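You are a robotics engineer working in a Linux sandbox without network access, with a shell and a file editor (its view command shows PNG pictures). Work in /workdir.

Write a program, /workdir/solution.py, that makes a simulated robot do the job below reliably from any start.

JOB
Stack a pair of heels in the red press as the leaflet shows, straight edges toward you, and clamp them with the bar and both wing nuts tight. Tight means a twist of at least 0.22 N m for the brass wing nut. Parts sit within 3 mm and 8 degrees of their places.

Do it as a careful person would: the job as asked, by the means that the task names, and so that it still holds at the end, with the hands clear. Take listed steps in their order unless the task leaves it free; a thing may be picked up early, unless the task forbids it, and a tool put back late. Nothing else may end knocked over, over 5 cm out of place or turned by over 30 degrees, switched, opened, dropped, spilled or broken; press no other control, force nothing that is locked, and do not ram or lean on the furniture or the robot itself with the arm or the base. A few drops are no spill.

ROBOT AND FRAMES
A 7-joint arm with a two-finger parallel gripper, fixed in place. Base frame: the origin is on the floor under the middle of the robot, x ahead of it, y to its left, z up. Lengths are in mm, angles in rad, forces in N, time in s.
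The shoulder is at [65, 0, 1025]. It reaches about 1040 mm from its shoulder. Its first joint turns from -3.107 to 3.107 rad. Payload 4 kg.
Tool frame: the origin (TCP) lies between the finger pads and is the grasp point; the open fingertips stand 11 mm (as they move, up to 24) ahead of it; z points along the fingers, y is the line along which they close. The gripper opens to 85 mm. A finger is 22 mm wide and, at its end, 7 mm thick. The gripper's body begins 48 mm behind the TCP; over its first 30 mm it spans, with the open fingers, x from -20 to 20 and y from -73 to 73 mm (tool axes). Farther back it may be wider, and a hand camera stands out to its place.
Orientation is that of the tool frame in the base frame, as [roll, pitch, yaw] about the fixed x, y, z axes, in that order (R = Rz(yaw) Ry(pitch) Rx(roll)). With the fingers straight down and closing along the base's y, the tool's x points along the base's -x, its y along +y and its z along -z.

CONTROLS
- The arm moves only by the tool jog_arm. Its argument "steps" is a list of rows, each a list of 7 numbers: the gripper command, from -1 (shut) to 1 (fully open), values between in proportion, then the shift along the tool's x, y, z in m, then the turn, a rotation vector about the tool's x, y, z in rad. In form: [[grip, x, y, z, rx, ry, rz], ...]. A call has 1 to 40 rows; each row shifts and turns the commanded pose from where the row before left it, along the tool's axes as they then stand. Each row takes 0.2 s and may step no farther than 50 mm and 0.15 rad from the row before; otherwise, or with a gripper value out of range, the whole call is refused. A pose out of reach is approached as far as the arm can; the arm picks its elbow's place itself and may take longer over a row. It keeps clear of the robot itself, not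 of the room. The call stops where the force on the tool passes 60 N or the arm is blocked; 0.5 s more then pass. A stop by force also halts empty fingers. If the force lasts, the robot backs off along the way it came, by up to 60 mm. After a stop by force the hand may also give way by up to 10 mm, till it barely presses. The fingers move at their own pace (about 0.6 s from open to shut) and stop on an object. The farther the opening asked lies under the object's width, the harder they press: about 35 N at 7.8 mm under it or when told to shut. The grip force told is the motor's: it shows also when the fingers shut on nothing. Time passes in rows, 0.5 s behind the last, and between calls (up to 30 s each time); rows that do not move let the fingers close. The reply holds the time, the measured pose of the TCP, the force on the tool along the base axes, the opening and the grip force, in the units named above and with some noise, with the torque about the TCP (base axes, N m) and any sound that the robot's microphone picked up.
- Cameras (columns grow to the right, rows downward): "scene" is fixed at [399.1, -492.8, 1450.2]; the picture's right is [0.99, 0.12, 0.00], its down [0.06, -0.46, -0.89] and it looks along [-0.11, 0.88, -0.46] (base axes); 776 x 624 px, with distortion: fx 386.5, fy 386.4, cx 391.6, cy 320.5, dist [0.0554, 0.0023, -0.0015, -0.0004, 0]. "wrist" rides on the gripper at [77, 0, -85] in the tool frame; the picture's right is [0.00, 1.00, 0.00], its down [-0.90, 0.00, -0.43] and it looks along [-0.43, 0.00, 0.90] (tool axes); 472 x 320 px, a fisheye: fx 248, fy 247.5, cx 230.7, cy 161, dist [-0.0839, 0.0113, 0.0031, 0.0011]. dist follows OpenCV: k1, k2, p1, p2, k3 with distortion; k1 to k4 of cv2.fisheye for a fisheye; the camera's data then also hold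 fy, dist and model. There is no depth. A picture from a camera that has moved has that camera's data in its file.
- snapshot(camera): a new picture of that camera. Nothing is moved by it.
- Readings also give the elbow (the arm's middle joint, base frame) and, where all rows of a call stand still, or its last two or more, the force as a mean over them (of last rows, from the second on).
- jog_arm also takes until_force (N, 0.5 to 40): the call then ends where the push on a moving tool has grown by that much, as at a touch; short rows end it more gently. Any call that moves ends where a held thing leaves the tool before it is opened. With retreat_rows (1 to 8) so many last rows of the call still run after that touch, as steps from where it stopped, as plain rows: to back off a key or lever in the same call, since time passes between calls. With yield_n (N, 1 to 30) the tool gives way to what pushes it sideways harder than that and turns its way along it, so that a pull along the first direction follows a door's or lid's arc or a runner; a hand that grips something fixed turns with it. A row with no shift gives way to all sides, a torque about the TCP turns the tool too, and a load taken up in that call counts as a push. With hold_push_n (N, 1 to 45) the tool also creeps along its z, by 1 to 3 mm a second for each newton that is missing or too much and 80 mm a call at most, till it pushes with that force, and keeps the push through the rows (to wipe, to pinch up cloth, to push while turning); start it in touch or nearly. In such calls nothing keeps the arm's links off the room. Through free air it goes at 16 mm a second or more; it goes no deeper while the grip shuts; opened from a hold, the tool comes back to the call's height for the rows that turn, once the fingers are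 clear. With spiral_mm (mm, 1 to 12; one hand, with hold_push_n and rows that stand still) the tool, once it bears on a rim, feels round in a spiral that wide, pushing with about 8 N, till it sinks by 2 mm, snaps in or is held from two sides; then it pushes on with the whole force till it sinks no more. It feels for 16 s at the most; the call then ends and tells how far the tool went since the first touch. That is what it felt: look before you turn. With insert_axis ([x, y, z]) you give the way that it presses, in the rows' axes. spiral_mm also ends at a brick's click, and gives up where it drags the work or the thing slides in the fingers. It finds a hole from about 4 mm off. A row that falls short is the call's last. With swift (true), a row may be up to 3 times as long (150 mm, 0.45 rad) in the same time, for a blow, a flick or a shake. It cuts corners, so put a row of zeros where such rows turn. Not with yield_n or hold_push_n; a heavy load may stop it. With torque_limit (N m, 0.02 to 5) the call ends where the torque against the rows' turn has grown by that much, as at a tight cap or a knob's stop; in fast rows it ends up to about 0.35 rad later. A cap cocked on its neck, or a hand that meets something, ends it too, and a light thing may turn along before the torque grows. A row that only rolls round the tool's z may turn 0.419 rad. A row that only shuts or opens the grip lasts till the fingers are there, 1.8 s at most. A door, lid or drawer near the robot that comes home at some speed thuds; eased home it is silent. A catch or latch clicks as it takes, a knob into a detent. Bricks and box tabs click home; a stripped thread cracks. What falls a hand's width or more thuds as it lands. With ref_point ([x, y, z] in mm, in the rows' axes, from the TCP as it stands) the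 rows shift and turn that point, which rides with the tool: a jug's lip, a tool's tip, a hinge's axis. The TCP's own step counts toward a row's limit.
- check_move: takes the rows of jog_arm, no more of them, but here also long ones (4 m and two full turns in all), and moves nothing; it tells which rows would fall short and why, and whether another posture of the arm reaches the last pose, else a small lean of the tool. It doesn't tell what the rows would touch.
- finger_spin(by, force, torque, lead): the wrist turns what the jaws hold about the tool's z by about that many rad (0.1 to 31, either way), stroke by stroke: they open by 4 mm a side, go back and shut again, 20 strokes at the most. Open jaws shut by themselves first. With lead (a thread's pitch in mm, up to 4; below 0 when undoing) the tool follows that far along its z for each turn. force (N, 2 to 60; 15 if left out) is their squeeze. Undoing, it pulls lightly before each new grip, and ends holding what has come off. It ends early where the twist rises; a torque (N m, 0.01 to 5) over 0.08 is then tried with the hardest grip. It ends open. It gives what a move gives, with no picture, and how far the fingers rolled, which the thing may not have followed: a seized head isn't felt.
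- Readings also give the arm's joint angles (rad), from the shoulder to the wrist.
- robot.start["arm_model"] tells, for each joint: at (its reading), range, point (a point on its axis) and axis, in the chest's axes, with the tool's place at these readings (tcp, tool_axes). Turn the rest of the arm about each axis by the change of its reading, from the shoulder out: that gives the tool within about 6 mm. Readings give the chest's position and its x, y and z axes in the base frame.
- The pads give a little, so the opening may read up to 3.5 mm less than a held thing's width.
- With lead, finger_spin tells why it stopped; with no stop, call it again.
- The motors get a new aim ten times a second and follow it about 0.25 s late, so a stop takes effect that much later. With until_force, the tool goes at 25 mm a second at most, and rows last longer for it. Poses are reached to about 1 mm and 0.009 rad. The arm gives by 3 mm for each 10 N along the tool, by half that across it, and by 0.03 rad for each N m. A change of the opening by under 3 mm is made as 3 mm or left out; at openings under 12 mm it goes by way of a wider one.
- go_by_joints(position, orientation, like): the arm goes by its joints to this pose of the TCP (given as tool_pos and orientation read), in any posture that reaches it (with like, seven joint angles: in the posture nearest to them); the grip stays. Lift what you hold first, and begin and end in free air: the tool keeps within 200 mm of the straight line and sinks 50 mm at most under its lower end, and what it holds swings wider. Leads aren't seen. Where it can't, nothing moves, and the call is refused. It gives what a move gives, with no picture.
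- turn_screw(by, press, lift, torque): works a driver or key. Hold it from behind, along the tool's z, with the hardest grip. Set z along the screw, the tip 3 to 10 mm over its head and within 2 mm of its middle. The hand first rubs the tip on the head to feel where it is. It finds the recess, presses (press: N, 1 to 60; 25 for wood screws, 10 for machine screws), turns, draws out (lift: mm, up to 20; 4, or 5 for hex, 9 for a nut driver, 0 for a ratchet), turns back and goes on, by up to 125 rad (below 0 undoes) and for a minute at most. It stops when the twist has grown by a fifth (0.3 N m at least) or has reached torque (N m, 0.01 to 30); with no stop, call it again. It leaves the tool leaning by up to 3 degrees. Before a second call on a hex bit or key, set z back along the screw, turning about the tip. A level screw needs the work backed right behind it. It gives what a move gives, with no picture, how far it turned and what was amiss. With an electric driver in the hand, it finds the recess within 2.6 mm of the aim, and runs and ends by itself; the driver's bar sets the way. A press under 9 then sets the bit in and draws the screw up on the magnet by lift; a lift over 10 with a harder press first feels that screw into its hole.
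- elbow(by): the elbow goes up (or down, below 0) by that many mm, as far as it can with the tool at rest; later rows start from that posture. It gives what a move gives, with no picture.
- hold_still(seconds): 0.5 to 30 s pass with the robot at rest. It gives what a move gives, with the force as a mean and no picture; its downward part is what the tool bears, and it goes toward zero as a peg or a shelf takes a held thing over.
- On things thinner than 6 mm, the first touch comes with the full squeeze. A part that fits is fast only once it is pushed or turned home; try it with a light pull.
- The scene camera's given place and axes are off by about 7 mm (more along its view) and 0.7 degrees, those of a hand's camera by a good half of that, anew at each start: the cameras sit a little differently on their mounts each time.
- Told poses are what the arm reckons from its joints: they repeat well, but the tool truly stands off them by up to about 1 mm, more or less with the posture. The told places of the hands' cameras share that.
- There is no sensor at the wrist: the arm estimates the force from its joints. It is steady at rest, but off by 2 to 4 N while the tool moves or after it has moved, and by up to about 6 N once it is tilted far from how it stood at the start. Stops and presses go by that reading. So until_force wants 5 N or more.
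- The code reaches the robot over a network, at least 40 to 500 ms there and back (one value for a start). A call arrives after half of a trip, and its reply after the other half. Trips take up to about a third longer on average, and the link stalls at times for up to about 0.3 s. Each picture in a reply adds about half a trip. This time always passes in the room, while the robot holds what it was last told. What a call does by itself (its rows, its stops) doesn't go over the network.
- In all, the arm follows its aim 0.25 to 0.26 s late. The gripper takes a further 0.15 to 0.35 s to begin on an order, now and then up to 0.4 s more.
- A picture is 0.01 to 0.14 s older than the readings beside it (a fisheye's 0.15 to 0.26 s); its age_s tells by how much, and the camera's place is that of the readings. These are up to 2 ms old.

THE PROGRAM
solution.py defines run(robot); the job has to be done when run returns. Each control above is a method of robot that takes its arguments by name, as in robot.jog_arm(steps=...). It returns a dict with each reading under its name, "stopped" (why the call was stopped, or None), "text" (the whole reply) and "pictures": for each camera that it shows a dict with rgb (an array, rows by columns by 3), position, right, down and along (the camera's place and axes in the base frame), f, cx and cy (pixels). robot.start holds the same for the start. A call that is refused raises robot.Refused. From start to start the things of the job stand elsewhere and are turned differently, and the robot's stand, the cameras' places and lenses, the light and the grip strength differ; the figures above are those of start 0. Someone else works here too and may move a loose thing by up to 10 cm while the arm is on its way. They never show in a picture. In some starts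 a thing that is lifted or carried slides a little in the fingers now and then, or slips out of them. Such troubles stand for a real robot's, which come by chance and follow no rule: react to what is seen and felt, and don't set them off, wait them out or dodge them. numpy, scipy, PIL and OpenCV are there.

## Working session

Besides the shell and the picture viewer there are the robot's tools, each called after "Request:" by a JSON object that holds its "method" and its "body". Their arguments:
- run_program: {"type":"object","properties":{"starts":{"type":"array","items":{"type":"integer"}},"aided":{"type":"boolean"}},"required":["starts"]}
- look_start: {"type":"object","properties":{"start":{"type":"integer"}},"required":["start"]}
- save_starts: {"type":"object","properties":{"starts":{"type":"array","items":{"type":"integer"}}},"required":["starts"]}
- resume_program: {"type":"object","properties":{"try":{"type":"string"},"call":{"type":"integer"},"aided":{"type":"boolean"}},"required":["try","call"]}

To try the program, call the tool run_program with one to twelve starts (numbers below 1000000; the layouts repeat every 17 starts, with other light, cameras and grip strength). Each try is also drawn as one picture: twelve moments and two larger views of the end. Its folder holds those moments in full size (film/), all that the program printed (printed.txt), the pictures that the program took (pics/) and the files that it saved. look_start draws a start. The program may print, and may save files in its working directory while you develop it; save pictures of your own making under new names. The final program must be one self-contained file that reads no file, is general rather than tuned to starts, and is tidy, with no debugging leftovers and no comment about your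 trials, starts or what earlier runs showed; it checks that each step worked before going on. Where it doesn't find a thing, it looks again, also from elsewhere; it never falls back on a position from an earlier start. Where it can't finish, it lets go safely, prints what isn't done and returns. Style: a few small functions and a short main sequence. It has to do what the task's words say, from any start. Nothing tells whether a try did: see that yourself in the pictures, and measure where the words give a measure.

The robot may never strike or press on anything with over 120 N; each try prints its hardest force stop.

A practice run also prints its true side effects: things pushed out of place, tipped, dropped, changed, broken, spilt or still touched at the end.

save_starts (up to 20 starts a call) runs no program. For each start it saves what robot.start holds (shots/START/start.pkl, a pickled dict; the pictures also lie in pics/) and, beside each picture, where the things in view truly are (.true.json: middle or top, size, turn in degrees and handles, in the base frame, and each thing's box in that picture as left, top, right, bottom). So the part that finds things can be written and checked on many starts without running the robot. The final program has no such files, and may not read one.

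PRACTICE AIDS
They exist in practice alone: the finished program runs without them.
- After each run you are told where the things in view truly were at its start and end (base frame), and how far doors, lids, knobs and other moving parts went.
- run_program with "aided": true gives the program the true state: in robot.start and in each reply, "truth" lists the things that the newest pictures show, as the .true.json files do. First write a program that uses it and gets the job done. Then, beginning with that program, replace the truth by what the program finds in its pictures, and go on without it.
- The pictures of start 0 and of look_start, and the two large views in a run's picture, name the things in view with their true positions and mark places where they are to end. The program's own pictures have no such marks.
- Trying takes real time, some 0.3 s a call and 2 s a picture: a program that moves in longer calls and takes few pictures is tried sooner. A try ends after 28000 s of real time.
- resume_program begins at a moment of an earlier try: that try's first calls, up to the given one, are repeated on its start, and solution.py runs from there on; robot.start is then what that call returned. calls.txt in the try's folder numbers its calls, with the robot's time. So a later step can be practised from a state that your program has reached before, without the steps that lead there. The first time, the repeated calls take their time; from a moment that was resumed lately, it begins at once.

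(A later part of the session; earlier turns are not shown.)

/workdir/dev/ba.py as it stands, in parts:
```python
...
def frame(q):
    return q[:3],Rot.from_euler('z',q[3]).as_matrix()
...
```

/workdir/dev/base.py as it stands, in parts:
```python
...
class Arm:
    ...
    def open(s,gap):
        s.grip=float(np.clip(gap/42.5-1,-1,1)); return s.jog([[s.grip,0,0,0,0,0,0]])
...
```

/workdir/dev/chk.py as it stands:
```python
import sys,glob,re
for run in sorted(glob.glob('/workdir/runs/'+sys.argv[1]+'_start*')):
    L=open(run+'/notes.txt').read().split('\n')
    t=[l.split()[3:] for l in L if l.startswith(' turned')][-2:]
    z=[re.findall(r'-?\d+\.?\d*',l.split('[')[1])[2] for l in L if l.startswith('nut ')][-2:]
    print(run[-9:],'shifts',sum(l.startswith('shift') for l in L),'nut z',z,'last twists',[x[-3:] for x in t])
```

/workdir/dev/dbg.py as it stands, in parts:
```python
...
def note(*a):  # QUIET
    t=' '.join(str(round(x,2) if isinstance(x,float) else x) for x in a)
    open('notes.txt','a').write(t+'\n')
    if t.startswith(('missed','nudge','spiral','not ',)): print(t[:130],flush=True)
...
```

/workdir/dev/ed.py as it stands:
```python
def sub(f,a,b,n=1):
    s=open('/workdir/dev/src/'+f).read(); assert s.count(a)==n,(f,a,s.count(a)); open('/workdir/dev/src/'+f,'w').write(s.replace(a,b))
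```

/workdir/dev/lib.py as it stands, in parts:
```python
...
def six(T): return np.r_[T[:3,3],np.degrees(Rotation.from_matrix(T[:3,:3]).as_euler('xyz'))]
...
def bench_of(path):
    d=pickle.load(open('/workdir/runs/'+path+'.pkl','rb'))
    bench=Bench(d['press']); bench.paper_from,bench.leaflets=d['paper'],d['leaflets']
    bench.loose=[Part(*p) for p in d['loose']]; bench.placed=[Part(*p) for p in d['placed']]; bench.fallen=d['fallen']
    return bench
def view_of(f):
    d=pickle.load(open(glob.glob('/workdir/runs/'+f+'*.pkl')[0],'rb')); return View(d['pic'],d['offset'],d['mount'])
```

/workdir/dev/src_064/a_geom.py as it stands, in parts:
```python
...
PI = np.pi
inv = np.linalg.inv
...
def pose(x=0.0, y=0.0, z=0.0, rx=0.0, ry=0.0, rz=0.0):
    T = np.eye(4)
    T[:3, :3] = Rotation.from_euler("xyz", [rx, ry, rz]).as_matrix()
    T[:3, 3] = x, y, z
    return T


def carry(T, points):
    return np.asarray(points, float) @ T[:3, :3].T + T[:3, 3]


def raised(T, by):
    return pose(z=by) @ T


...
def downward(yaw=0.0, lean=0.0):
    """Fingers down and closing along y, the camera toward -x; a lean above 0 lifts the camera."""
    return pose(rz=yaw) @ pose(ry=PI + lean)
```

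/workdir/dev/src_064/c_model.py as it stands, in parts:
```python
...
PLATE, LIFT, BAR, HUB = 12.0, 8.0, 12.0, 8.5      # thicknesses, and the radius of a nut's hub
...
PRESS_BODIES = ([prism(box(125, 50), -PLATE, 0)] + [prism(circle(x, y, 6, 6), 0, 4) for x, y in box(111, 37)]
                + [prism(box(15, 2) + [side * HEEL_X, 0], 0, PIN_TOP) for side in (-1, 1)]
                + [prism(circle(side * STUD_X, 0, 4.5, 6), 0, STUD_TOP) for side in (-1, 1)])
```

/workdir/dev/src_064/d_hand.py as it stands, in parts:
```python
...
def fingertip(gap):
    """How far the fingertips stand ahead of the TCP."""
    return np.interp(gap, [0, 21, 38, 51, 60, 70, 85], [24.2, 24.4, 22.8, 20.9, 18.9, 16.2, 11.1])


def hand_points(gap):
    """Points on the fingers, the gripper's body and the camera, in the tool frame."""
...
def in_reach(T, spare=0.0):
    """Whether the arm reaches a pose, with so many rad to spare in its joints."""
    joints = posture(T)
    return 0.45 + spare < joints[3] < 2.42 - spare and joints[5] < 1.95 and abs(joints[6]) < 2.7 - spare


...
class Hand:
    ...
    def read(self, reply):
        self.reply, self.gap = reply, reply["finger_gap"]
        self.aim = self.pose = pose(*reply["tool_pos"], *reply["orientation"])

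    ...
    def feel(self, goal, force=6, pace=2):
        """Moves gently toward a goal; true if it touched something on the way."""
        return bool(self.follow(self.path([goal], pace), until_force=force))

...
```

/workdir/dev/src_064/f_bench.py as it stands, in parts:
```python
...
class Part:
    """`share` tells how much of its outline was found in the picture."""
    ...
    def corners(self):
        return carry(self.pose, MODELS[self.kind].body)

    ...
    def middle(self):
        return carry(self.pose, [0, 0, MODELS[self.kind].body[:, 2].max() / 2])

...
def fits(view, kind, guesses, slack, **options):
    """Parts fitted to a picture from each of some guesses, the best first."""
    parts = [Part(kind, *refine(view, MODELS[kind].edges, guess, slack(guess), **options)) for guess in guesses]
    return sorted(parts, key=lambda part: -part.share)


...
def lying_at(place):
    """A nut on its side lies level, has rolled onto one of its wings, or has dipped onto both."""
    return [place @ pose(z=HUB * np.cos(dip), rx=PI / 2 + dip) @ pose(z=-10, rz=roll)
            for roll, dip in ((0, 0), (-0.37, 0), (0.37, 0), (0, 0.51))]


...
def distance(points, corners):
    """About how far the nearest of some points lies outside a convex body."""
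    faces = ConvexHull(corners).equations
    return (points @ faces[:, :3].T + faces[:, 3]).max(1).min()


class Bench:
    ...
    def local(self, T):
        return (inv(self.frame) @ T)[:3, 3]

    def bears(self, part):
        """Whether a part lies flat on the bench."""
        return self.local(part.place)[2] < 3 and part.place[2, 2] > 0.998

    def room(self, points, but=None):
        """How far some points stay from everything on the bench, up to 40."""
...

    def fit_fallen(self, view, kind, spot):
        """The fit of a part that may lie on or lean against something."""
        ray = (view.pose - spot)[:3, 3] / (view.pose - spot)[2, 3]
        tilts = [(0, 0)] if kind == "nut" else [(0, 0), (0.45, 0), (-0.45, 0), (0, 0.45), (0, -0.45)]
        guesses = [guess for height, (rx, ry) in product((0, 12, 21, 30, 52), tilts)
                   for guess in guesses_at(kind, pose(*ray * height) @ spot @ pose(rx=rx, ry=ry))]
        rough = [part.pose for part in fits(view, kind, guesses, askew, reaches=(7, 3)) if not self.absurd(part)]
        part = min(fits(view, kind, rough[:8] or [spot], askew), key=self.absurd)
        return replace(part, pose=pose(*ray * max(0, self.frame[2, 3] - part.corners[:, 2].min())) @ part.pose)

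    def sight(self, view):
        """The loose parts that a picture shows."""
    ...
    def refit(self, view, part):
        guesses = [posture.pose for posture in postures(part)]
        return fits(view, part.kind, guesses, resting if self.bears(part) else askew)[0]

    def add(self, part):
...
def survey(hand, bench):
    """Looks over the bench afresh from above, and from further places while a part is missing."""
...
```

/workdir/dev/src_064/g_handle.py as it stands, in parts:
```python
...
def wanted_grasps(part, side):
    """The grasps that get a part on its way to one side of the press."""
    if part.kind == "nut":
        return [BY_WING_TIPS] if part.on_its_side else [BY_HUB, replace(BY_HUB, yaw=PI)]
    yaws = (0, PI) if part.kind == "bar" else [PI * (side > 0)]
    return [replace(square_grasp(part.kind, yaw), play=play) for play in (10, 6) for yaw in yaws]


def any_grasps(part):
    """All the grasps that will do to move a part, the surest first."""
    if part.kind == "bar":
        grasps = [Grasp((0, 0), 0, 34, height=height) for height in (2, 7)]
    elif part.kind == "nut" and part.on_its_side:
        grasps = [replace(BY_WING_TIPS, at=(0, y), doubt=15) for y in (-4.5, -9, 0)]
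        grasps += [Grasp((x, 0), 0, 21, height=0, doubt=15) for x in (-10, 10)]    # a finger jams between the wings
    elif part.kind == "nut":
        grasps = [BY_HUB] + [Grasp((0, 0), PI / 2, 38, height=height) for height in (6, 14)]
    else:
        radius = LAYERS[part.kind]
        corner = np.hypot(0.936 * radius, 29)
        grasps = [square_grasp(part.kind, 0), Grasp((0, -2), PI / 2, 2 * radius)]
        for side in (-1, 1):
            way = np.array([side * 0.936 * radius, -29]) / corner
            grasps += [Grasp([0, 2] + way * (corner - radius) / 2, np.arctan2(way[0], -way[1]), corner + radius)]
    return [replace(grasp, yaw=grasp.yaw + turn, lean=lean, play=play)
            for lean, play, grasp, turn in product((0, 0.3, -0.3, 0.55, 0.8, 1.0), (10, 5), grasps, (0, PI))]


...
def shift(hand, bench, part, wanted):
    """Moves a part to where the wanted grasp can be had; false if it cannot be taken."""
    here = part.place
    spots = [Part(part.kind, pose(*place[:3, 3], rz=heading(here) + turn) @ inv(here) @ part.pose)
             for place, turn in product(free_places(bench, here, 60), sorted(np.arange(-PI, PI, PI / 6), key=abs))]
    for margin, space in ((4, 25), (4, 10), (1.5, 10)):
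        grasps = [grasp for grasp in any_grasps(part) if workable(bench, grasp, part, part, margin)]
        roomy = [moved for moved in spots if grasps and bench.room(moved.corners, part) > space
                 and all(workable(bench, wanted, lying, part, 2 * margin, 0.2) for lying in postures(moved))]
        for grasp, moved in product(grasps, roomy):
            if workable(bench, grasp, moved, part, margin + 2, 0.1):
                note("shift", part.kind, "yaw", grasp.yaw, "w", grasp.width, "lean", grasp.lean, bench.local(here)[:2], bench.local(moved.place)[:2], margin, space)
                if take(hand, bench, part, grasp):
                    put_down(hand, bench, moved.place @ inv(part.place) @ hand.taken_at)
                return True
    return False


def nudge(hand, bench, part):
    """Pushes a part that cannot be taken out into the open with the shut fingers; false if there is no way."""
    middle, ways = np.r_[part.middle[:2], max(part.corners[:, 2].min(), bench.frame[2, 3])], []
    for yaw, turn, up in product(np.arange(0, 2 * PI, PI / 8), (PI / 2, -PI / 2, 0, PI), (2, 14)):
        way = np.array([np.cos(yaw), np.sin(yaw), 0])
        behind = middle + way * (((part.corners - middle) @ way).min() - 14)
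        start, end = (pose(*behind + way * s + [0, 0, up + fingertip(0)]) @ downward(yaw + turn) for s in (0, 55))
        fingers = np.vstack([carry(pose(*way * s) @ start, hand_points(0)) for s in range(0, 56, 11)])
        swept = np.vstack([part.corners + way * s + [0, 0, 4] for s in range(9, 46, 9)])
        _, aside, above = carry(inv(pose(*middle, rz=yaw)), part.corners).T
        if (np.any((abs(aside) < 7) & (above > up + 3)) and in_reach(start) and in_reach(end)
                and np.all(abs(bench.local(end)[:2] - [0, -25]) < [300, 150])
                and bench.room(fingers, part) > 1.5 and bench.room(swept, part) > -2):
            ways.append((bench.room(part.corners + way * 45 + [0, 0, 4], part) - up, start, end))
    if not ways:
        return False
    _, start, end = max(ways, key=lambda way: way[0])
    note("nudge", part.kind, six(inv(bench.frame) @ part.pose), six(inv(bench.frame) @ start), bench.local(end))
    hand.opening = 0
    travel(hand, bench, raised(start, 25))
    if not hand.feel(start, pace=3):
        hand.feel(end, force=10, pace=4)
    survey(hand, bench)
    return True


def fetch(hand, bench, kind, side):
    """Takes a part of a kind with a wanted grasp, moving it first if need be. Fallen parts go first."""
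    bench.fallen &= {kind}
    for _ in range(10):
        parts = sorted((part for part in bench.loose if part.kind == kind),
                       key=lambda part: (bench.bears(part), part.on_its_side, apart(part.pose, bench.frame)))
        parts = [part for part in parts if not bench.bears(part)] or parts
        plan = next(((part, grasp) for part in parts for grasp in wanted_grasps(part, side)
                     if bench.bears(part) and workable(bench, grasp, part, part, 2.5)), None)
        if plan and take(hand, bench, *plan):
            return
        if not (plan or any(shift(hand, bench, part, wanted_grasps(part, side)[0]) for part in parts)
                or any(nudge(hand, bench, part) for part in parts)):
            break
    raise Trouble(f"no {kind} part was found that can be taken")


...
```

Request:
{"method": "run_program", "body": {"starts": [1012,1013,1014,1015,1016,1017,1018,1019,1020,1021,1022,1023]}}

```text
start 1012: the program ran to its end; ended at 1252 s after 673 calls; force stops 0; side effects: none; picture: runs/064_start1012/film.png
truly, at the start (base frame, mm): cream heel lift middle [378.0, 639.0, 744.0], turned 73.0 degrees; cream heel lift middle [524.0, 199.0, 744.0], turned -110.0 degrees; orange heel lift middle [467.0, 283.0, 744.0], turned 177.0 degrees; orange heel lift middle [256.0, 767.0, 744.0], turned 109.0 degrees; brown heel lift middle [201.0, 589.0, 744.0], turned -55.0 degrees; brown heel lift middle [620.0, 365.0, 744.0], turned 165.0 degrees; black top piece middle [584.0, 454.0, 744.0], turned 45.0 degrees; black top piece middle [188.0, 448.0, 744.0], turned -41.0 degrees; press bar middle [342.0, 410.0, 746.0], turned 143.0 degrees; brass wing nut middle [302.0, 587.0, 748.0], turned 6.0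 degrees; brass wing nut middle [453.0, 521.0, 748.0], turned 105.0 degrees
truly, at the end (base frame, mm): cream heel lift middle [428.0, 450.0, 756.0], turned -45.0 degrees; cream heel lift middle [373.0, 505.0, 756.0], turned -45.0 degrees; orange heel lift middle [372.0, 505.0, 764.0], turned -45.0 degrees; orange heel lift middle [426.0, 450.0, 764.0], turned -45.0 degrees; brown heel lift middle [371.0, 505.0, 772.0], turned -45.0 degrees; brown heel lift middle [427.0, 449.0, 772.0], turned -45.0 degrees; black top piece middle [426.0, 448.0, 780.0], turned -45.0 degrees; black top piece middle [370.0, 504.0, 780.0], turned -45.0 degrees; press bar middle [398.0, 477.0, 790.0], turned 135.0 degrees; brass wing nut middle [385.0, 426.0, 760.0], turned -40.0 degrees; brass wing nut middle [330.0, 544.0, 807.0], turned 167.0 degrees; heel leaflet middle [606.0, 667.0, 873.0], turned -45.0 degrees
stack ('cream', 1): the part slipped out of the fingers
  call 95
not there orange
start_nut (1,): the part slipped out of the fingers
  call 526
start_nut (1,): no nut part was found that can be taken
  call 546
start_nut (1,): no nut part was found that can be taken
  call 566
start_nut (1,): no nut part was found that can be taken
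  call 586
start_nut (1,): no nut part was found that can be taken
  call 606
start_nut (1,): no nut part was found that can be taken
  call 626
start_nut (1,): no nut part was found that can be taken
  call 646
start_nut (1,): no nut part was found that can be taken
  call 666
Stopped, as a step failed again and again. Not done: [('start_nut', 1), ('run_down', 1), ('tighten', 0.5), ('tighten', 1.05)]

start 1013: the program ran to its end; ended at 1217 s after 707 calls; force stops 0; side effects: none; picture: runs/064_start1013/film.png
truly, at the start (base frame, mm): cream heel lift middle [170.0, 597.0, 744.0], turned 97.0 degrees; cream heel lift middle [753.0, 220.0, 744.0], turned 125.0 degrees; orange heel lift middle [572.0, 96.0, 744.0], turned 27.0 degrees; orange heel lift middle [229.0, 423.0, 744.0], turned 137.0 degrees; brown heel lift middle [272.0, 653.0, 744.0], turned 14.0 degrees; brown heel lift middle [680.0, 124.0, 744.0], turned -142.0 degrees; black top piece middle [613.0, 184.0, 744.0], turned -29.0 degrees; black top piece middle [348.0, 467.0, 744.0], turned -153.0 degrees; press bar middle [358.0, 327.0, 746.0], turned -47.0 degrees; brass wing nut middle [607.0, 333.0, 748.0], turned -148.0 degrees; brass wing nut middle [512.0, 432.0, 748.0], turned -8.0 degrees
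truly, at the end (base frame, mm): cream heel lift middle [498.0, 308.0, 756.0], turned -45.0 degrees; cream heel lift middle [444.0, 364.0, 756.0], turned -45.0 degrees; orange heel lift middle [498.0, 308.0, 764.0], turned -45.0 degrees; orange heel lift middle [443.0, 363.0, 764.0], turned -45.0 degrees; brown heel lift middle [497.0, 308.0, 772.0], turned -45.0 degrees; brown heel lift middle [442.0, 363.0, 772.0], turned -45.0 degrees; black top piece middle [497.0, 307.0, 780.0], turned -45.0 degrees; black top piece middle [442.0, 362.0, 780.0], turned -45.0 degrees; press bar middle [469.0, 335.0, 790.0], turned -45.0 degrees; brass wing nut middle [537.0, 267.0, 806.0], turned 136.0 degrees; brass wing nut middle [401.0, 402.0, 806.0], turned -156.0 degrees; heel leaflet middle [644.0, 520.0, 873.0], turned -41.0 degrees
not there brown
Done: both heels are stacked and clamped.

start 1014: the program ran to its end; ended at 1310 s after 704 calls; force stops 0; side effects: none; picture: runs/064_start1014/film.png
truly, at the start (base frame, mm): cream heel lift middle [254.0, 713.0, 744.0], turned -106.0 degrees; cream heel lift middle [446.0, 181.0, 744.0], turned 146.0 degrees; orange heel lift middle [516.0, 307.0, 744.0], turned 53.0 degrees; orange heel lift middle [69.0, 602.0, 744.0], turned 3.0 degrees; brown heel lift middle [149.0, 487.0, 744.0], turned 48.0 degrees; brown heel lift middle [554.0, 213.0, 744.0], turned 55.0 degrees; black top piece middle [512.0, 456.0, 744.0], turned 54.0 degrees; black top piece middle [102.0, 757.0, 744.0], turned -36.0 degrees; press bar middle [310.0, 312.0, 746.0], turned 126.0 degrees; brass wing nut middle [226.0, 612.0, 748.0], turned -172.0 degrees; brass wing nut middle [357.0, 547.0, 748.0], turned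 -3.0 degrees
truly, at the end (base frame, mm): cream heel lift middle [392.0, 416.0, 756.0], turned -45.0 degrees; cream heel lift middle [337.0, 470.0, 756.0], turned -45.0 degrees; orange heel lift middle [391.0, 415.0, 764.0], turned -46.0 degrees; orange heel lift middle [336.0, 469.0, 764.0], turned -45.0 degrees; brown heel lift middle [335.0, 469.0, 772.0], turned -45.0 degrees; brown heel lift middle [392.0, 414.0, 772.0], turned -45.0 degrees; black top piece middle [335.0, 469.0, 780.0], turned -45.0 degrees; black top piece middle [390.0, 413.0, 780.0], turned -45.0 degrees; press bar middle [362.0, 441.0, 790.0], turned -45.0 degrees; brass wing nut middle [295.0, 508.0, 806.0], turned -135.0 degrees; brass wing nut middle [431.0, 373.0, 806.0], turned 115.0 degrees; heel leaflet middle [556.0, 634.0, 873.0], turned -45.0 degrees
start_nut (1,): the nut part is not in the fingers
  call 425
Done: both heels are stacked and clamped.

start 1015: the program ran to its end; ended at 1318 s after 761 calls; force stops 0; side effects: none; picture: runs/064_start1015/film.png
truly, at the start (base frame, mm): cream heel lift middle [139.0, 480.0, 744.0], turned -141.0 degrees; cream heel lift middle [492.0, 251.0, 744.0], turned -177.0 degrees; orange heel lift middle [541.0, 159.0, 744.0], turned -51.0 degrees; orange heel lift middle [233.0, 698.0, 744.0], turned 43.0 degrees; brown heel lift middle [94.0, 582.0, 744.0], turned 143.0 degrees; brown heel lift middle [659.0, 296.0, 744.0], turned -45.0 degrees; black top piece middle [498.0, 463.0, 744.0], turned 5.0 degrees; black top piece middle [316.0, 656.0, 744.0], turned 171.0 degrees; press bar middle [259.0, 335.0, 746.0], turned 130.0 degrees; brass wing nut middle [279.0, 578.0, 748.0], turned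 -104.0 degrees; brass wing nut middle [321.0, 362.0, 748.0], turned 141.0 degrees
truly, at the end (base frame, mm): cream heel lift middle [427.0, 380.0, 756.0], turned -45.0 degrees; cream heel lift middle [372.0, 434.0, 756.0], turned -45.0 degrees; orange heel lift middle [372.0, 434.0, 764.0], turned -45.0 degrees; orange heel lift middle [427.0, 379.0, 764.0], turned -45.0 degrees; brown heel lift middle [427.0, 379.0, 772.0], turned -45.0 degrees; brown heel lift middle [371.0, 434.0, 772.0], turned -46.0 degrees; black top piece middle [371.0, 433.0, 780.0], turned -45.0 degrees; black top piece middle [426.0, 378.0, 780.0], turned -45.0 degrees; press bar middle [397.0, 405.0, 790.0], turned -45.0 degrees; brass wing nut middle [466.0, 337.0, 806.0], turned -110.0 degrees; brass wing nut middle [330.0, 473.0, 806.0], turned -99.0 degrees; heel leaflet middle [589.0, 596.0, 873.0], turned -45.0 degrees
stack ('cream', 1): the part slipped out of the fingers
  call 79
not there orange
stack ('brown', -1): the part slipped out of the fingers
  call 197
start_nut (1,): the part slipped out of the fingers
  call 462
Done: both heels are stacked and clamped.

start 1016: the program ran to its end; ended at 1598 s after 832 calls; force stops 0; side effects: none; picture: runs/064_start1016/film.png
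truly, at the start (base frame, mm): cream heel lift middle [539.0, 312.0, 744.0], turned 146.0 degrees; cream heel lift middle [441.0, -83.0, 744.0], turned 6.0 degrees; orange heel lift middle [618.0, -227.0, 744.0], turned 153.0 degrees; orange heel lift middle [369.0, 143.0, 744.0], turned 151.0 degrees; brown heel lift middle [347.0, 297.0, 744.0], turned 163.0 degrees; brown heel lift middle [636.0, 78.0, 744.0], turned -13.0 degrees; black top piece middle [580.0, -93.0, 744.0], turned 125.0 degrees; black top piece middle [437.0, 268.0, 744.0], turned 109.0 degrees; press bar middle [337.0, -107.0, 746.0], turned -87.0 degrees; brass wing nut middle [592.0, 179.0, 748.0], turned -79.0 degrees; brass wing nut middle [418.0, 28.0, 748.0], turned -87.0 degrees; heel leaflet middle [791.0, 63.0, 873.0], turned -92.0 degrees
truly, at the end (base frame, mm): cream heel lift middle [521.0, 94.0, 756.0], turned -90.0 degrees; cream heel lift middle [520.0, 16.0, 756.0], turned -90.0 degrees; orange heel lift middle [519.0, 16.0, 764.0], turned -90.0 degrees; orange heel lift middle [520.0, 94.0, 764.0], turned -90.0 degrees; brown heel lift middle [519.0, 94.0, 772.0], turned -90.0 degrees; brown heel lift middle [519.0, 16.0, 772.0], turned -90.0 degrees; black top piece middle [518.0, 94.0, 780.0], turned -90.0 degrees; black top piece middle [518.0, 16.0, 780.0], turned -90.0 degrees; press bar middle [518.0, 56.0, 790.0], turned -90.0 degrees; brass wing nut middle [518.0, -41.0, 806.0], turned -112.0 degrees; brass wing nut middle [518.0, 151.0, 806.0], turned 174.0 degrees; heel leaflet middle [791.0, 63.0, 873.0], turned -92.0 degrees
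not there nut
start_nut (1,): the part slipped out of the fingers
  call 470
start_nut (1,): the part slipped out of the fingers
  call 505
not there nut
Done: both heels are stacked and clamped.

start 1017: the program ran to its end; ended at 1433 s after 707 calls; force stops 0; side effects: none; picture: runs/064_start1017/film.png
truly, at the start (base frame, mm): cream heel lift middle [212.0, 603.0, 744.0], turned 86.0 degrees; cream heel lift middle [613.0, 102.0, 744.0], turned -116.0 degrees; orange heel lift middle [498.0, 195.0, 744.0], turned 94.0 degrees; orange heel lift middle [250.0, 437.0, 744.0], turned 121.0 degrees; brown heel lift middle [421.0, 502.0, 744.0], turned -140.0 degrees; brown heel lift middle [644.0, 341.0, 744.0], turned -31.0 degrees; black top piece middle [697.0, 250.0, 744.0], turned -49.0 degrees; black top piece middle [351.0, 638.0, 744.0], turned -143.0 degrees; press bar middle [341.0, 278.0, 746.0], turned -45.0 degrees; brass wing nut middle [335.0, 370.0, 748.0], turned 101.0 degrees; brass wing nut middle [469.0, 115.0, 748.0], turned -51.0 degrees
truly, at the end (base frame, mm): cream heel lift middle [463.0, 345.0, 756.0], turned -45.0 degrees; cream heel lift middle [408.0, 399.0, 756.0], turned -45.0 degrees; orange heel lift middle [408.0, 399.0, 764.0], turned -45.0 degrees; orange heel lift middle [463.0, 343.0, 764.0], turned -45.0 degrees; brown heel lift middle [407.0, 398.0, 772.0], turned -45.0 degrees; brown heel lift middle [462.0, 343.0, 772.0], turned -45.0 degrees; black top piece middle [406.0, 398.0, 780.0], turned -45.0 degrees; black top piece middle [461.0, 343.0, 780.0], turned -45.0 degrees; press bar middle [433.0, 371.0, 790.0], turned -45.0 degrees; brass wing nut middle [501.0, 302.0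, 806.0], turned 118.0 degrees; brass wing nut middle [365.0, 438.0, 806.0], turned -154.0 degrees; heel leaflet middle [639.0, 565.0, 873.0], turned -45.0 degrees
nudge nut [-75.59 -77.97   8.48  90.     3.76 145.51] [ -99.    -69.37   26.4  -180.      0.     89.95] [-44.   -69.42  26.4 ]
Done: both heels are stacked and clamped.

start 1018: the program ran to its end; ended at 1323 s after 786 calls; force stops 0; side effects: none; picture: runs/064_start1018/film.png
truly, at the start (base frame, mm): cream heel lift middle [324.0, 635.0, 744.0], turned -155.0 degrees; cream heel lift middle [463.0, 201.0, 744.0], turned -143.0 degrees; orange heel lift middle [510.0, 314.0, 744.0], turned -103.0 degrees; orange heel lift middle [230.0, 593.0, 744.0], turned -31.0 degrees; brown heel lift middle [273.0, 717.0, 744.0], turned 96.0 degrees; brown heel lift middle [524.0, 469.0, 744.0], turned -29.0 degrees; black top piece middle [613.0, 369.0, 744.0], turned 174.0 degrees; black top piece middle [361.0, 788.0, 744.0], turned -144.0 degrees; press bar middle [311.0, 351.0, 746.0], turned -28.0 degrees; brass wing nut middle [294.0, 490.0, 748.0], turned 144.0 degrees; brass wing nut middle [567.0, 255.0, 748.0], turned 88.0 degrees
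truly, at the end (base frame, mm): cream heel lift middle [428.0, 451.0, 756.0], turned -45.0 degrees; cream heel lift middle [373.0, 505.0, 756.0], turned -45.0 degrees; orange heel lift middle [372.0, 505.0, 764.0], turned -45.0 degrees; orange heel lift middle [427.0, 450.0, 764.0], turned -45.0 degrees; brown heel lift middle [427.0, 449.0, 772.0], turned -45.0 degrees; brown heel lift middle [371.0, 505.0, 772.0], turned -45.0 degrees; black top piece middle [370.0, 504.0, 780.0], turned -45.0 degrees; black top piece middle [426.0, 449.0, 780.0], turned -45.0 degrees; press bar middle [398.0, 476.0, 790.0], turned -45.0 degrees; brass wing nut middle [466.0, 408.0, 806.0], turned 117.0 degrees; brass wing nut middle [330.0, 544.0, 806.0], turned -128.0 degrees; heel leaflet middle [597.0, 631.0, 873.0], turned -42.0 degrees
stack ('black', 1): the part slipped out of the fingers
  call 266
not there nut
Done: both heels are stacked and clamped.

start 1019: the program ran to its end; ended at 1652 s after 725 calls; force stops 0; side effects: none; picture: runs/064_start1019/film.png
truly, at the start (base frame, mm): cream heel lift middle [410.0, 523.0, 744.0], turned 111.0 degrees; cream heel lift middle [481.0, 115.0, 744.0], turned -108.0 degrees; orange heel lift middle [576.0, 368.0, 744.0], turned 142.0 degrees; orange heel lift middle [239.0, 637.0, 744.0], turned -41.0 degrees; brown heel lift middle [136.0, 533.0, 744.0], turned -59.0 degrees; brown heel lift middle [691.0, 318.0, 744.0], turned 157.0 degrees; black top piece middle [572.0, 187.0, 744.0], turned 174.0 degrees; black top piece middle [217.0, 477.0, 744.0], turned 13.0 degrees; press bar middle [325.0, 298.0, 746.0], turned 104.0 degrees; brass wing nut middle [502.0, 301.0, 748.0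], turned 11.0 degrees; brass wing nut middle [292.0, 538.0, 748.0], turned 100.0 degrees; red lasting pin middle [-4.0, 701.0, 764.0], turned -45.0 degrees; red lasting pin middle [21.0, 725.0, 764.0], turned -45.0 degrees; red lasting pin middle [-26.0, 723.0, 764.0], turned -45.0 degrees
truly, at the end (base frame, mm): cream heel lift middle [427.0, 380.0, 756.0], turned -45.0 degrees; cream heel lift middle [373.0, 435.0, 756.0], turned -45.0 degrees; orange heel lift middle [372.0, 434.0, 764.0], turned -45.0 degrees; orange heel lift middle [427.0, 379.0, 764.0], turned -45.0 degrees; brown heel lift middle [371.0, 434.0, 772.0], turned -45.0 degrees; brown heel lift middle [427.0, 378.0, 772.0], turned -45.0 degrees; black top piece middle [426.0, 378.0, 780.0], turned -45.0 degrees; black top piece middle [370.0, 433.0, 780.0], turned -45.0 degrees; press bar middle [398.0, 406.0, 790.0], turned -45.0 degrees; brass wing nut middle [330.0, 473.0, 806.0], turned 133.0 degrees; brass wing nut middle [466.0, 337.0, 806.0], turned -158.0 degrees; heel leaflet middle [552.0, 618.0, 873.0], turned -45.0 degrees
not there cream
stack ('brown', 1): the part slipped out of the fingers
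  call 206
Done: both heels are stacked and clamped.

start 1020: the program ran to its end; ended at 1257 s after 719 calls; force stops 0; side effects: none; picture: runs/064_start1020/film.png
truly, at the start (base frame, mm): cream heel lift middle [359.0, 610.0, 744.0], turned 32.0 degrees; cream heel lift middle [689.0, 320.0, 744.0], turned -67.0 degrees; orange heel lift middle [581.0, 270.0, 744.0], turned 87.0 degrees; orange heel lift middle [206.0, 557.0, 744.0], turned -143.0 degrees; brown heel lift middle [290.0, 518.0, 744.0], turned 142.0 degrees; brown heel lift middle [491.0, 234.0, 744.0], turned -126.0 degrees; black top piece middle [554.0, 471.0, 744.0], turned 30.0 degrees; black top piece middle [165.0, 683.0, 744.0], turned 61.0 degrees; press bar middle [222.0, 402.0, 746.0], turned 135.0 degrees; brass wing nut middle [218.0, 740.0, 748.0], turned 147.0 degrees; brass wing nut middle [345.0, 302.0, 748.0], turned 51.0 degrees
truly, at the end (base frame, mm): cream heel lift middle [408.0, 470.0, 756.0], turned -45.0 degrees; cream heel lift middle [463.0, 415.0, 756.0], turned -45.0 degrees; orange heel lift middle [407.0, 469.0, 764.0], turned -45.0 degrees; orange heel lift middle [463.0, 415.0, 764.0], turned -45.0 degrees; brown heel lift middle [462.0, 414.0, 772.0], turned -45.0 degrees; brown heel lift middle [407.0, 469.0, 772.0], turned -45.0 degrees; black top piece middle [406.0, 469.0, 780.0], turned -45.0 degrees; black top piece middle [462.0, 413.0, 780.0], turned -45.0 degrees; press bar middle [433.0, 441.0, 790.0], turned 135.0 degrees; brass wing nut middle [501.0, 373.0, 806.0], turned -86.0 degrees; brass wing nut middle [365.0, 508.0, 806.0], turned 72.0 degrees; heel leaflet middle [644.0, 628.0, 873.0], turned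 -46.0 degrees
not there brown
Done: both heels are stacked and clamped.

start 1021: the program ran to its end; ended at 1380 s after 721 calls; force stops 0; side effects: none; picture: runs/064_start1021/film.png
truly, at the start (base frame, mm): cream heel lift middle [280.0, 457.0, 744.0], turned 15.0 degrees; cream heel lift middle [501.0, 158.0, 744.0], turned -153.0 degrees; orange heel lift middle [359.0, 328.0, 744.0], turned 46.0 degrees; orange heel lift middle [193.0, 548.0, 744.0], turned 84.0 degrees; brown heel lift middle [185.0, 397.0, 744.0], turned -105.0 degrees; brown heel lift middle [733.0, 232.0, 744.0], turned 29.0 degrees; black top piece middle [641.0, 289.0, 744.0], turned 154.0 degrees; black top piece middle [538.0, 415.0, 744.0], turned -8.0 degrees; press bar middle [299.0, 262.0, 746.0], turned -48.0 degrees; brass wing nut middle [368.0, 534.0, 748.0], turned -127.0 degrees; brass wing nut middle [541.0, 261.0, 748.0], turned 142.0 degrees; red lasting pin middle [32.0, 665.0, 764.0], turned -45.0 degrees; red lasting pin middle [57.0, 690.0, 764.0], turned -45.0 degrees; red lasting pin middle [9.0, 688.0, 764.0], turned -45.0 degrees; red lasting pin middle [34.0, 713.0, 764.0], turned -45.0 degrees; pin block middle [48.0, 727.0, 750.0], turned -45.0 degrees
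truly, at the end (base frame, mm): cream heel lift middle [408.0, 399.0, 756.0], turned -45.0 degrees; cream heel lift middle [464.0, 344.0, 756.0], turned -45.0 degrees; orange heel lift middle [407.0, 399.0, 764.0], turned -45.0 degrees; orange heel lift middle [462.0, 344.0, 764.0], turned -45.0 degrees; brown heel lift middle [407.0, 398.0, 772.0], turned -45.0 degrees; brown heel lift middle [462.0, 343.0, 772.0], turned -45.0 degrees; black top piece middle [461.0, 342.0, 780.0], turned -44.0 degrees; black top piece middle [406.0, 397.0, 780.0], turned -44.0 degrees; press bar middle [434.0, 370.0, 790.0], turned 135.0 degrees; brass wing nut middle [366.0, 438.0, 806.0], turned -76.0 degrees; brass wing nut middle [501.0, 302.0, 807.0], turned -154.0 degrees; heel leaflet middle [628.0, 566.0, 873.0], turned -46.0 degrees
stack ('cream', 1): the part slipped out of the fingers
  call 83
Done: both heels are stacked and clamped.

start 1022: the program ran to its end; ended at 1465 s after 793 calls; force stops 0; side effects: none; picture: runs/064_start1022/film.png
truly, at the start (base frame, mm): cream heel lift middle [374.0, 636.0, 744.0], turned 67.0 degrees; cream heel lift middle [420.0, 204.0, 744.0], turned -8.0 degrees; orange heel lift middle [640.0, 388.0, 744.0], turned -90.0 degrees; orange heel lift middle [214.0, 627.0, 744.0], turned 142.0 degrees; brown heel lift middle [279.0, 683.0, 744.0], turned -48.0 degrees; brown heel lift middle [509.0, 282.0, 744.0], turned 117.0 degrees; black top piece middle [567.0, 446.0, 744.0], turned -11.0 degrees; black top piece middle [106.0, 730.0, 744.0], turned 124.0 degrees; press bar middle [186.0, 514.0, 746.0], turned -43.0 degrees; brass wing nut middle [459.0, 398.0, 748.0], turned -62.0 degrees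; brass wing nut middle [361.0, 337.0, 748.0], turned -80.0 degrees
truly, at the end (base frame, mm): cream heel lift middle [392.0, 486.0, 756.0], turned -45.0 degrees; cream heel lift middle [337.0, 541.0, 756.0], turned -45.0 degrees; orange heel lift middle [392.0, 484.0, 764.0], turned -45.0 degrees; orange heel lift middle [336.0, 541.0, 764.0], turned -45.0 degrees; brown heel lift middle [391.0, 485.0, 772.0], turned -45.0 degrees; brown heel lift middle [336.0, 540.0, 772.0], turned -45.0 degrees; black top piece middle [336.0, 539.0, 780.0], turned -45.0 degrees; black top piece middle [390.0, 484.0, 780.0], turned -45.0 degrees; press bar middle [363.0, 511.0, 790.0], turned -45.0 degrees; brass wing nut middle [431.0, 443.0, 806.0], turned -59.0 degrees; brass wing nut middle [295.0, 579.0, 806.0], turned 44.0 degrees; heel leaflet middle [535.0, 706.0, 873.0], turned -42.0 degrees
stack ('orange', -1): the part slipped out of the fingers
  call 115
stack ('brown', -1): the part slipped out of the fingers
  call 187
start_nut (-1,): the nut part is not seen well in the fingers
  call 377
not there nut
not workable nut [178.6   50.17   8.17  88.41  17.58 -28.63]
start_nut (1,): the part slipped out of the fingers
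  call 553
Done: both heels are stacked and clamped.

start 1023: the program ran to its end; ended at 1166 s after 642 calls; force stops 0; side effects: none; picture: runs/064_start1023/film.png
truly, at the start (base frame, mm): cream heel lift middle [216.0, 422.0, 744.0], turned 83.0 degrees; cream heel lift middle [547.0, 67.0, 744.0], turned -151.0 degrees; orange heel lift middle [668.0, 231.0, 744.0], turned -127.0 degrees; orange heel lift middle [306.0, 607.0, 744.0], turned -37.0 degrees; brown heel lift middle [140.0, 366.0, 744.0], turned 117.0 degrees; brown heel lift middle [505.0, 188.0, 744.0], turned -130.0 degrees; black top piece middle [574.0, 294.0, 744.0], turned -82.0 degrees; black top piece middle [152.0, 503.0, 744.0], turned -95.0 degrees; press bar middle [333.0, 240.0, 746.0], turned 157.0 degrees; brass wing nut middle [282.0, 492.0, 748.0], turned 149.0 degrees; brass wing nut middle [601.0, 145.0, 748.0], turned 36.0 degrees
truly, at the end (base frame, mm): cream heel lift middle [427.0, 309.0, 756.0], turned -45.0 degrees; cream heel lift middle [373.0, 364.0, 756.0], turned -45.0 degrees; orange heel lift middle [428.0, 308.0, 764.0], turned -45.0 degrees; orange heel lift middle [372.0, 364.0, 764.0], turned -45.0 degrees; brown heel lift middle [426.0, 308.0, 772.0], turned -45.0 degrees; brown heel lift middle [371.0, 363.0, 772.0], turned -45.0 degrees; black top piece middle [370.0, 363.0, 780.0], turned -45.0 degrees; black top piece middle [427.0, 307.0, 780.0], turned -45.0 degrees; press bar middle [398.0, 335.0, 790.0], turned 135.0 degrees; brass wing nut middle [330.0, 402.0, 806.0], turned -134.0 degrees; brass wing nut middle [466.0, 267.0, 806.0], turned 93.0 degrees; heel leaflet middle [592.0, 528.0, 873.0], turned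 -45.0 degrees
stack ('brown', -1): the brown part is not in the fingers
  call 144
not there nut
Done: both heels are stacked and clamped.
```

```bash
cd /workdir/dev && python3 chk.py 064; grep "^nut\|turned" ../runs/064_start1021/notes.txt | tail -16 | cut -c1-150; sed -n '/KEEP step11/,$p' ../runs/064_start1012/notes.txt | head -30 | cut -c1-150; ls ../runs/064_start1012 | grep "state_tr\|^v1[0-9]" | head -30 | tr '\n' ' '; python3 - <<'EOF'
from lib import *
for s in ('546','566','586'):
    b=bench_of('064_start1012/state_trouble'+s); print([(p.kind,six(inv(b.frame)@p.pose).round(1).tolist()) for p in b.loose])
EOF
```

```text
start1012 shifts 8 nut z ['42.7', '48.61'] last twists [['0.05/16', '0.09/16', '0.16/16']]
start1013 shifts 4 nut z ['43.15', '43.14'] last twists [['0.87/17', '0.82/17', '1.12/18'], ['-0.05/16', '0.19/16', '1.11/18']]
start1014 shifts 5 nut z ['43.31', '43.2'] last twists [['-0.19/16', '0.43/16', '1.47/17'], ['0.84/17', '0.83/17', '1.06/17']]
start1015 shifts 3 nut z ['43.54', '43.07'] last twists [['0.97/21', '0.97/23', '1.16/24'], ['1.03/20', '1.00/21', '1.06/21']]
start1016 shifts 7 nut z ['43.42', '43.16'] last twists [['0.30/16', '0.56/16', '1.49/17'], ['0.86/16', '0.91/16', '1.26/17']]
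start1017 shifts 3 nut z ['43.2', '43.12'] last twists [['0.38/16', '0.69/18', '1.37/21'], ['0.91/18', '0.76/18', '1.17/18']]
start1018 shifts 7 nut z ['43.55', '43.11'] last twists [['0.09/16', '0.62/16', '1.10/18'], ['0.06/16', '0.40/16', '1.13/17']]
start1019 shifts 5 nut z ['43.71', '43.24'] last twists [['0.16/16', '0.55/16', '1.13/17'], ['1.02/17', '0.97/17', '1.20/17']]
start1020 shifts 3 nut z ['43.35', '43.12'] last twists [['0.34/16', '0.99/18', '1.09/21'], ['0.70/17', '0.92/17', '1.17/18']]
start1021 shifts 4 nut z ['43.54', '43.45'] last twists [['0.32/16', '0.99/18', '1.25/19'], ['-0.07/16', '0.35/16', '1.06/17']]
start1022 shifts 5 nut z ['43.65', '43.38'] last twists [['0.44/16', '1.04/18', '1.27/21'], ['0.52/16', '0.87/17', '1.08/17']]
start1023 shifts 1 nut z ['43.65', '43.35'] last twists [['0.17/16', '0.76/16', '1.45/17'], ['0.94/17', '1.04/17', '1.36/17']]
nut -1 0.79 [-95.99  -0.05  44.56   0.    -0.    20.23] 1125.4
 turned 0.01 38.6 -0.05/17 -0.12/17 0.00/17 0.03/17 0.07/17 0.07/17 -0.17/17 -0.11/17 -0.03/17 0.00/17 -0.14/17 -0.09/17 -0.01/17
nut 1 0.86 [95.92 -0.18 43.74  0.   -0.   -1.56] 1164.3
 turned 0.01 38.8 0.16/17 -0.12/17 -0.06/17 0.01/17 0.07/17 -0.09/17 -0.02/17 -0.13/17 -0.01/17 0.02/17 -0.02/17 -0.03/17 -0.16/17
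nut -1 0.82 [-95.93  -0.01  43.44   0.    -0.   111.98] 1199.9
 turned 0.01 38.9 0.20/17 0.06/17 0.12/17 0.08/17 -0.13/16 0.21/16 0.13/16 0.10/16 0.26/16 0.36/16 0.22/16 0.28/16 0.36/16
nut 1 0.85 [95.86 -0.13 43.54 -0.   -0.   89.9 ] 1227.0
 turned 0.85 38.9 -0.07/17 -0.12/16 -0.10/16 0.32/16 0.42/16 0.68/16
nut -1 0.76 [-95.92  -0.03  43.26  -0.     0.    49.17] 1250.6
 turned 0.73 38.9 0.17/17 0.00/16 -0.02/16 0.26/16 0.30/16 0.32/16 0.54/16
nut -1 0.79 [-95.93   0.09  43.54   0.    -0.    29.32] 1294.4
 turned 0.01 38.7 0.20/17 -0.03/16 -0.03/16 0.29/16 0.60/16 0.65/16 1.04/16 0.96/16 0.76/17 0.67/17 0.81/17 1.03/17 0.93/17
nut 1 0.86 [95.88 -0.13 43.54  0.    0.   77.66] 1333.6
 turned 0.85 38.9 -0.01/17 0.05/16 0.18/16 0.32/16 0.99/18 1.25/19
nut -1 0.8 [-95.92  -0.08  43.45  -0.    -0.   151.83] 1358.9
 turned 0.97 38.7 0.03/17 0.01/16 -0.07/16 0.35/16 1.06/17
KEEP step11 477 842.9
shift nut yaw 3.14 w 21 lean 0.8 [-147.21   11.12] [-240.  -30.] 4 25
near nut 0.72 [  0.54   0.08  -0.35   0.29  -1.54 -30.47]
took nut level -1.4 gap 15.2 21 at [-155.   18.    9.   90.   11.   51.] 874.9
near nut 0.81 [-0.36  0.26  0.11  0.04  0.1   1.16]
near nut 0.89 [-0.53 -0.07  0.07  0.7   1.91 -2.37]
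took nut level -1.51 gap 38.4 38 at [-240.  -28.    8.   90.  -20.  169.] 909.9
stand [  -0. -135.] 3.14 0.01 [50, 50, 50, 50, 50, 50, 50, 50, 50, 50] [-1.23 -1.    2.94 21.79 -1.24 98.04] 924.1
near nut 0.89 [-0.02 -0.16 -0.02  0.    0.    0.34]
took nut level -0.99 gap 16.8 17.0 at [  -2. -136.   -0.    0.    0.   97.] 945.4
KEEP trouble526 526 951.0
nut 1 0.03 [95.99  0.01 49.87  0.   -0.   89.91] 990.7
KEEP trouble546 546 990.7
nut 1 0.04 [96.01  0.04 48.93 -0.    0.   90.02] 1031.5
KEEP trouble566 566 1031.5
nut 1 0.04 [ 95.98  -0.02  46.21   0.    -0.   101.28] 1072.5
KEEP trouble586 586 1072.5
nut 1 0.06 [95.97  0.04 47.63 -0.   -0.   99.2 ] 1112.9
KEEP trouble606 606 1112.9
nut 1 0.05 [96.   -0.01 44.79 -0.    0.   94.78] 1153.0
KEEP trouble626 626 1153.0
nut 1 0.04 [96.02  0.05 42.7   0.    0.   73.82] 1195.1
KEEP trouble646 646 1195.1
nut 1 0.03 [96.01 -0.   48.61  0.   -0.   89.28] 1235.3
KEEP trouble666 666 1235.3
state_trouble526.pkl state_trouble546.pkl state_trouble566.pkl state_trouble586.pkl state_trouble606.pkl state_trouble626.pkl state_trouble646.pkl state_trouble666.pkl state_trouble95.pkl v100_survey.pkl v101_survey.pkl v102_see_nut.pkl v103_survey.pkl v104_survey.pkl v105_survey.pkl v106_survey.pkl v107_see_nut.pkl v108_survey.pkl v109_survey.pkl v110_survey.pkl v111_survey.pkl v112_see_nut.pkl v113_survey.pkl v114_survey.pkl v115_survey.pkl v116_survey.pkl v117_see_nut.pkl v118_survey.pkl v119_survey.pkl v120_survey.pkl [('nut', [24.6, -54.9, 15.9, 90.2, 20.0, -176.3])]
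[('nut', [24.6, -54.1, 16.2, 89.9, 19.2, -177.1])]
[('nut', [24.7, -54.4, 17.5, 89.3, 16.2, -177.6])]
```

```bash
cd /workdir/dev && cat > /tmp/e.py <<'EOF'
from ed import sub
sub('f_bench.py','''    def fit_fallen(self''','''    def settle(self, view, part):
        """Draws a fitted part toward the camera till it lies on the bench or the plate, not in it."""
        x, y, z = carry(inv(self.press), part.corners).T
        sunk = -PLATE - z.min() if z.min() < 4 - PLATE else -z[(abs(x) < 124) & (abs(y) < 49)].min(initial=0)
        ray = (view.pose - part.pose)[:3, 3]
        return replace(part, pose=pose(*ray * max(0, sunk) / ray[2]) @ part.pose)

    def fit_fallen(self''')
sub('f_bench.py','''        part = min(fits(view, kind, rough[:8] or [spot], askew), key=self.absurd)
        return replace(part, pose=pose(*ray * max(0, self.frame[2, 3] - part.corners[:, 2].min())) @ part.pose)
''','''        return self.settle(view, min(fits(view, kind, rough[:8] or [spot], askew), key=self.absurd))
''')
sub('f_bench.py','''        return fits(view, part.kind, guesses, resting if self.bears(part) else askew)[0]
''','''        if self.bears(part):
            return fits(view, part.kind, guesses, resting)[0]
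        return self.settle(view, fits(view, part.kind, guesses, askew)[0])
''')
sub('g_handle.py','''    return [replace(grasp, yaw=grasp.yaw + turn, lean=lean, play=play)
            for lean, play, grasp, turn in product((0, 0.3, -0.3, 0.55, 0.8, 1.0), (10, 5), grasps, (0, PI))]
''','''    if not on_bench:
        grasps += [replace(grasp, height=2.5) for grasp in grasps if grasp.height < 2]
    return [replace(grasp, yaw=grasp.yaw + turn, lean=lean, play=play)
            for lean, play, grasp, turn in product((0, 0.3, -0.3, 0.55, 0.8, 1.0), (10, 5), grasps, (0, PI))]
''')
sub('g_handle.py','def any_grasps(part):','def any_grasps(part, on_bench):')
sub('g_handle.py','''        grasps = [grasp for grasp in any_grasps(part) if workable''','''        grasps = [grasp for grasp in any_grasps(part, bench.bears(part)) if workable''')
sub('g_handle.py','(PI / 2, -PI / 2, 0, PI), (2, 14))','(PI / 2, -PI / 2, 0, PI), (2, 5, 14))')
EOF
PYTHONPATH=. python3 /tmp/e.py; cat > t45.py <<'EOF'
from lib import *
import lib,time
run='064_start1012'; b=bench_of(run+'/state_trouble546'); b.fallen={'nut'}
for n in range(98,102):
    v=view_of(f'{run}/v{n:03d}'); print(n,[(p.kind,round(p.share,2),six(inv(b.frame)@p.pose).round(1).tolist()) for p in b.sight(v)])
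class Done(Exception): pass
def take(hand,bench,part,grasp): raise Done(f'take {grasp}')
def travel(*a): raise Done('nudge')
class H: pass
lib.take,lib.travel,lib.note=take,travel,lambda *a:None
rng=np.random.default_rng(0)
from collections import Counter; C=Counter()
for i in range(40):
    while 1:
        x,y,a=(26,-45,np.radians(-177)) if i==0 else (rng.uniform(-120,120),rng.uniform(-48,48),rng.uniform(0,7))
        place=b.frame@pose(x,y,12,rz=a); p=Part('nut',[*lying_at(place),place][rng.integers(5) if i else 2]); b.loose=[p]
        others=[carry(b.press,B) for B in PRESS_BODIES[1:]]+[q.corners for q in b.placed]
        if all(distance(p.corners,B)>0.5 for B in others): break
    try: r='none' if not (shift(H(),b,p,wanted_grasps(p,1)[0]) or nudge(H(),b,p)) else '?'
    except Done as e: r=str(e)
    C[r[:4]]+=1
    if i==0 or r[:4]!='take': print(six(inv(b.frame)@p.pose).round(),r[:110],flush=True)
print(C)
EOF
timeout 570 python3 t45.py
```

```text
98 [('nut', np.float64(0.66), [19.2, -55.4, 32.6, 91.3, 14.1, -174.1])]
99 []
100 []
101 [('nut', np.float64(0.84), [26.2, -54.5, 20.1, 89.9, 19.2, -177.1])]
[  27.  -55.   20.   90.  -21. -177.] take Grasp(at=(0, 0), yaw=1.5707963267948966, width=38, lean=0, height=2.5, play=10, follow=0.55, doubt=15)
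[  84.   35.   20.   90.    0. -117.] none
[ 71.  27.  24. 119.   0.  96.] none
[  -0.   -7.   12.    0.    0. -111.] none
[-92.  22.  12.   0.   0.  12.] none
[  96.   21.   20.   90.   21. -167.] none
[-104.  -15.   12.    0.    0.  173.] none
[ 30.  44.  12.   0.   0. 148.] nudge
[-86.  16.  12.   0.   0. -73.] none
[ -7.  40.  12.   0.   0. -53.] none
[-89. -41.  12.   0.   0.  28.] nudge
[100. -37.  20.  90. -21. -76.] none
[  7. -47.  20.  90.   0. 163.] none
[-18.  46.  12.   0.   0.  31.] nudge
[-89.  22.  12.   0.   0. 112.] none
[ 11.  33.  20.  90. -21. 155.] none
[87. 47. 20. 90.  0. 19.] none
[-66. -35.  20.  90. -21. -50.] none
[  95.   44.   12.    0.    0. -118.] none
[ 14.  30.  20.  90.   0. -98.] none
[  3.  54.  24. 119.   0. -49.] none
[ 59.  29.  20.  90.  21. 127.] none
[ -85.  -49.   20.   90.    0. -146.] none
Counter({'none': 19, 'take': 18, 'nudg': 3})
```

```bash
cd /workdir/dev && python3 - <<'EOF'
s=open('src/g_handle.py').read()
i,j=s.index('def nudge('),s.index('def fetch(')
s=s[:i]+'''def pushes(bench, part):
    """Ways to push a part with the shut fingers: the room that it gains, and the tool's start and end."""
    foot = np.r_[part.middle[:2], max(part.corners[:, 2].min(), bench.frame[2, 3])]
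    for yaw, aside, up in product(np.arange(0, 2 * PI, PI / 8), (0, -12, 12), (2.5, 5, 14)):
        line = pose(*foot, rz=yaw) @ pose(0, aside, up)
        x, y, z = carry(inv(line), part.corners).T
        met, way = (abs(y) < 7) & (z > 3), line[:3, 0]
        if not met.any() or bench.room(np.vstack([part.corners + way * s for s in (9, 18, 27)]) + [0, 0, 4], part) < -2:
            continue
        for turn in (PI / 2, -PI / 2, 0, PI):
            track = [line @ pose(x[abs(y) < 14].min() - 14 + s, 0, fingertip(0)) @ downward(turn) for s in range(0, 56, 11)]
            if (in_reach(track[0]) and in_reach(track[-1])
                    and np.all(abs(bench.local(track[-1])[:2] - [0, -25]) < [300, 150])
                    and bench.room(np.vstack([carry(T, hand_points(0)) for T in track]), part) > 1.5):
                yield bench.room(part.corners + way * 45 + [0, 0, 4], part) - up - abs(aside) / 2, track[0], track[-1]


def nudge(hand, bench, part):
    """Pushes a part that cannot be taken out into the open; false if there is no way."""
    _, start, end = max(pushes(bench, part), key=lambda push: push[0], default=(0, None, None))
    if start is None:
        return False
    note("nudge", part.kind, six(inv(bench.frame) @ part.pose), six(inv(bench.frame) @ start), bench.local(end))
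    hand.opening = 0
    travel(hand, bench, raised(start, 25))
    if not hand.feel(start, pace=3):
        hand.feel(end, force=10, pace=4)
    survey(hand, bench)
    return True


'''+s[j:]
open('src/g_handle.py','w').write(s)
s=open('t45.py').read()
s=s.replace("for B in others): break","for B in others) and abs(p.middle@b.frame[:3,1]-b.frame[:3,3]@b.frame[:3,1])>24: break").replace("for n in range(98,102)","for n in ()").replace("range(40)","range(30)")
open('t45.py','w').write(s)
EOF
timeout 570 python3 t45.py
```

```text
[  27.  -55.   20.   90.  -21. -177.] take Grasp(at=(0, 0), yaw=1.5707963267948966, width=38, lean=0, height=2.5, play=10, follow=0.55, doubt=15)
[  84.   35.   20.   90.    0. -117.] nudge
[ 71.  27.  24. 119.   0.  96.] none
[  96.   21.   20.   90.   21. -167.] none
[ 30.  44.  12.   0.   0. 148.] nudge
[ -7.  40.  12.   0.   0. -53.] nudge
[-89. -41.  12.   0.   0.  28.] nudge
[100. -37.  20.  90. -21. -76.] nudge
[  7. -47.  20.  90.   0. 163.] none
[-18.  46.  12.   0.   0.  31.] nudge
[ 11.  33.  20.  90. -21. 155.] nudge
[87. 47. 20. 90.  0. 19.] none
[-66. -35.  20.  90. -21. -50.] none
[  95.   44.   12.    0.    0. -118.] nudge
[ 14.  30.  20.  90.   0. -98.] none
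[  3.  54.  24. 119.   0. -49.] nudge
[ 59.  29.  20.  90.  21. 127.] nudge
[ -85.  -49.   20.   90.    0. -146.] none
Counter({'take': 13, 'nudg': 10, 'none': 7})
```

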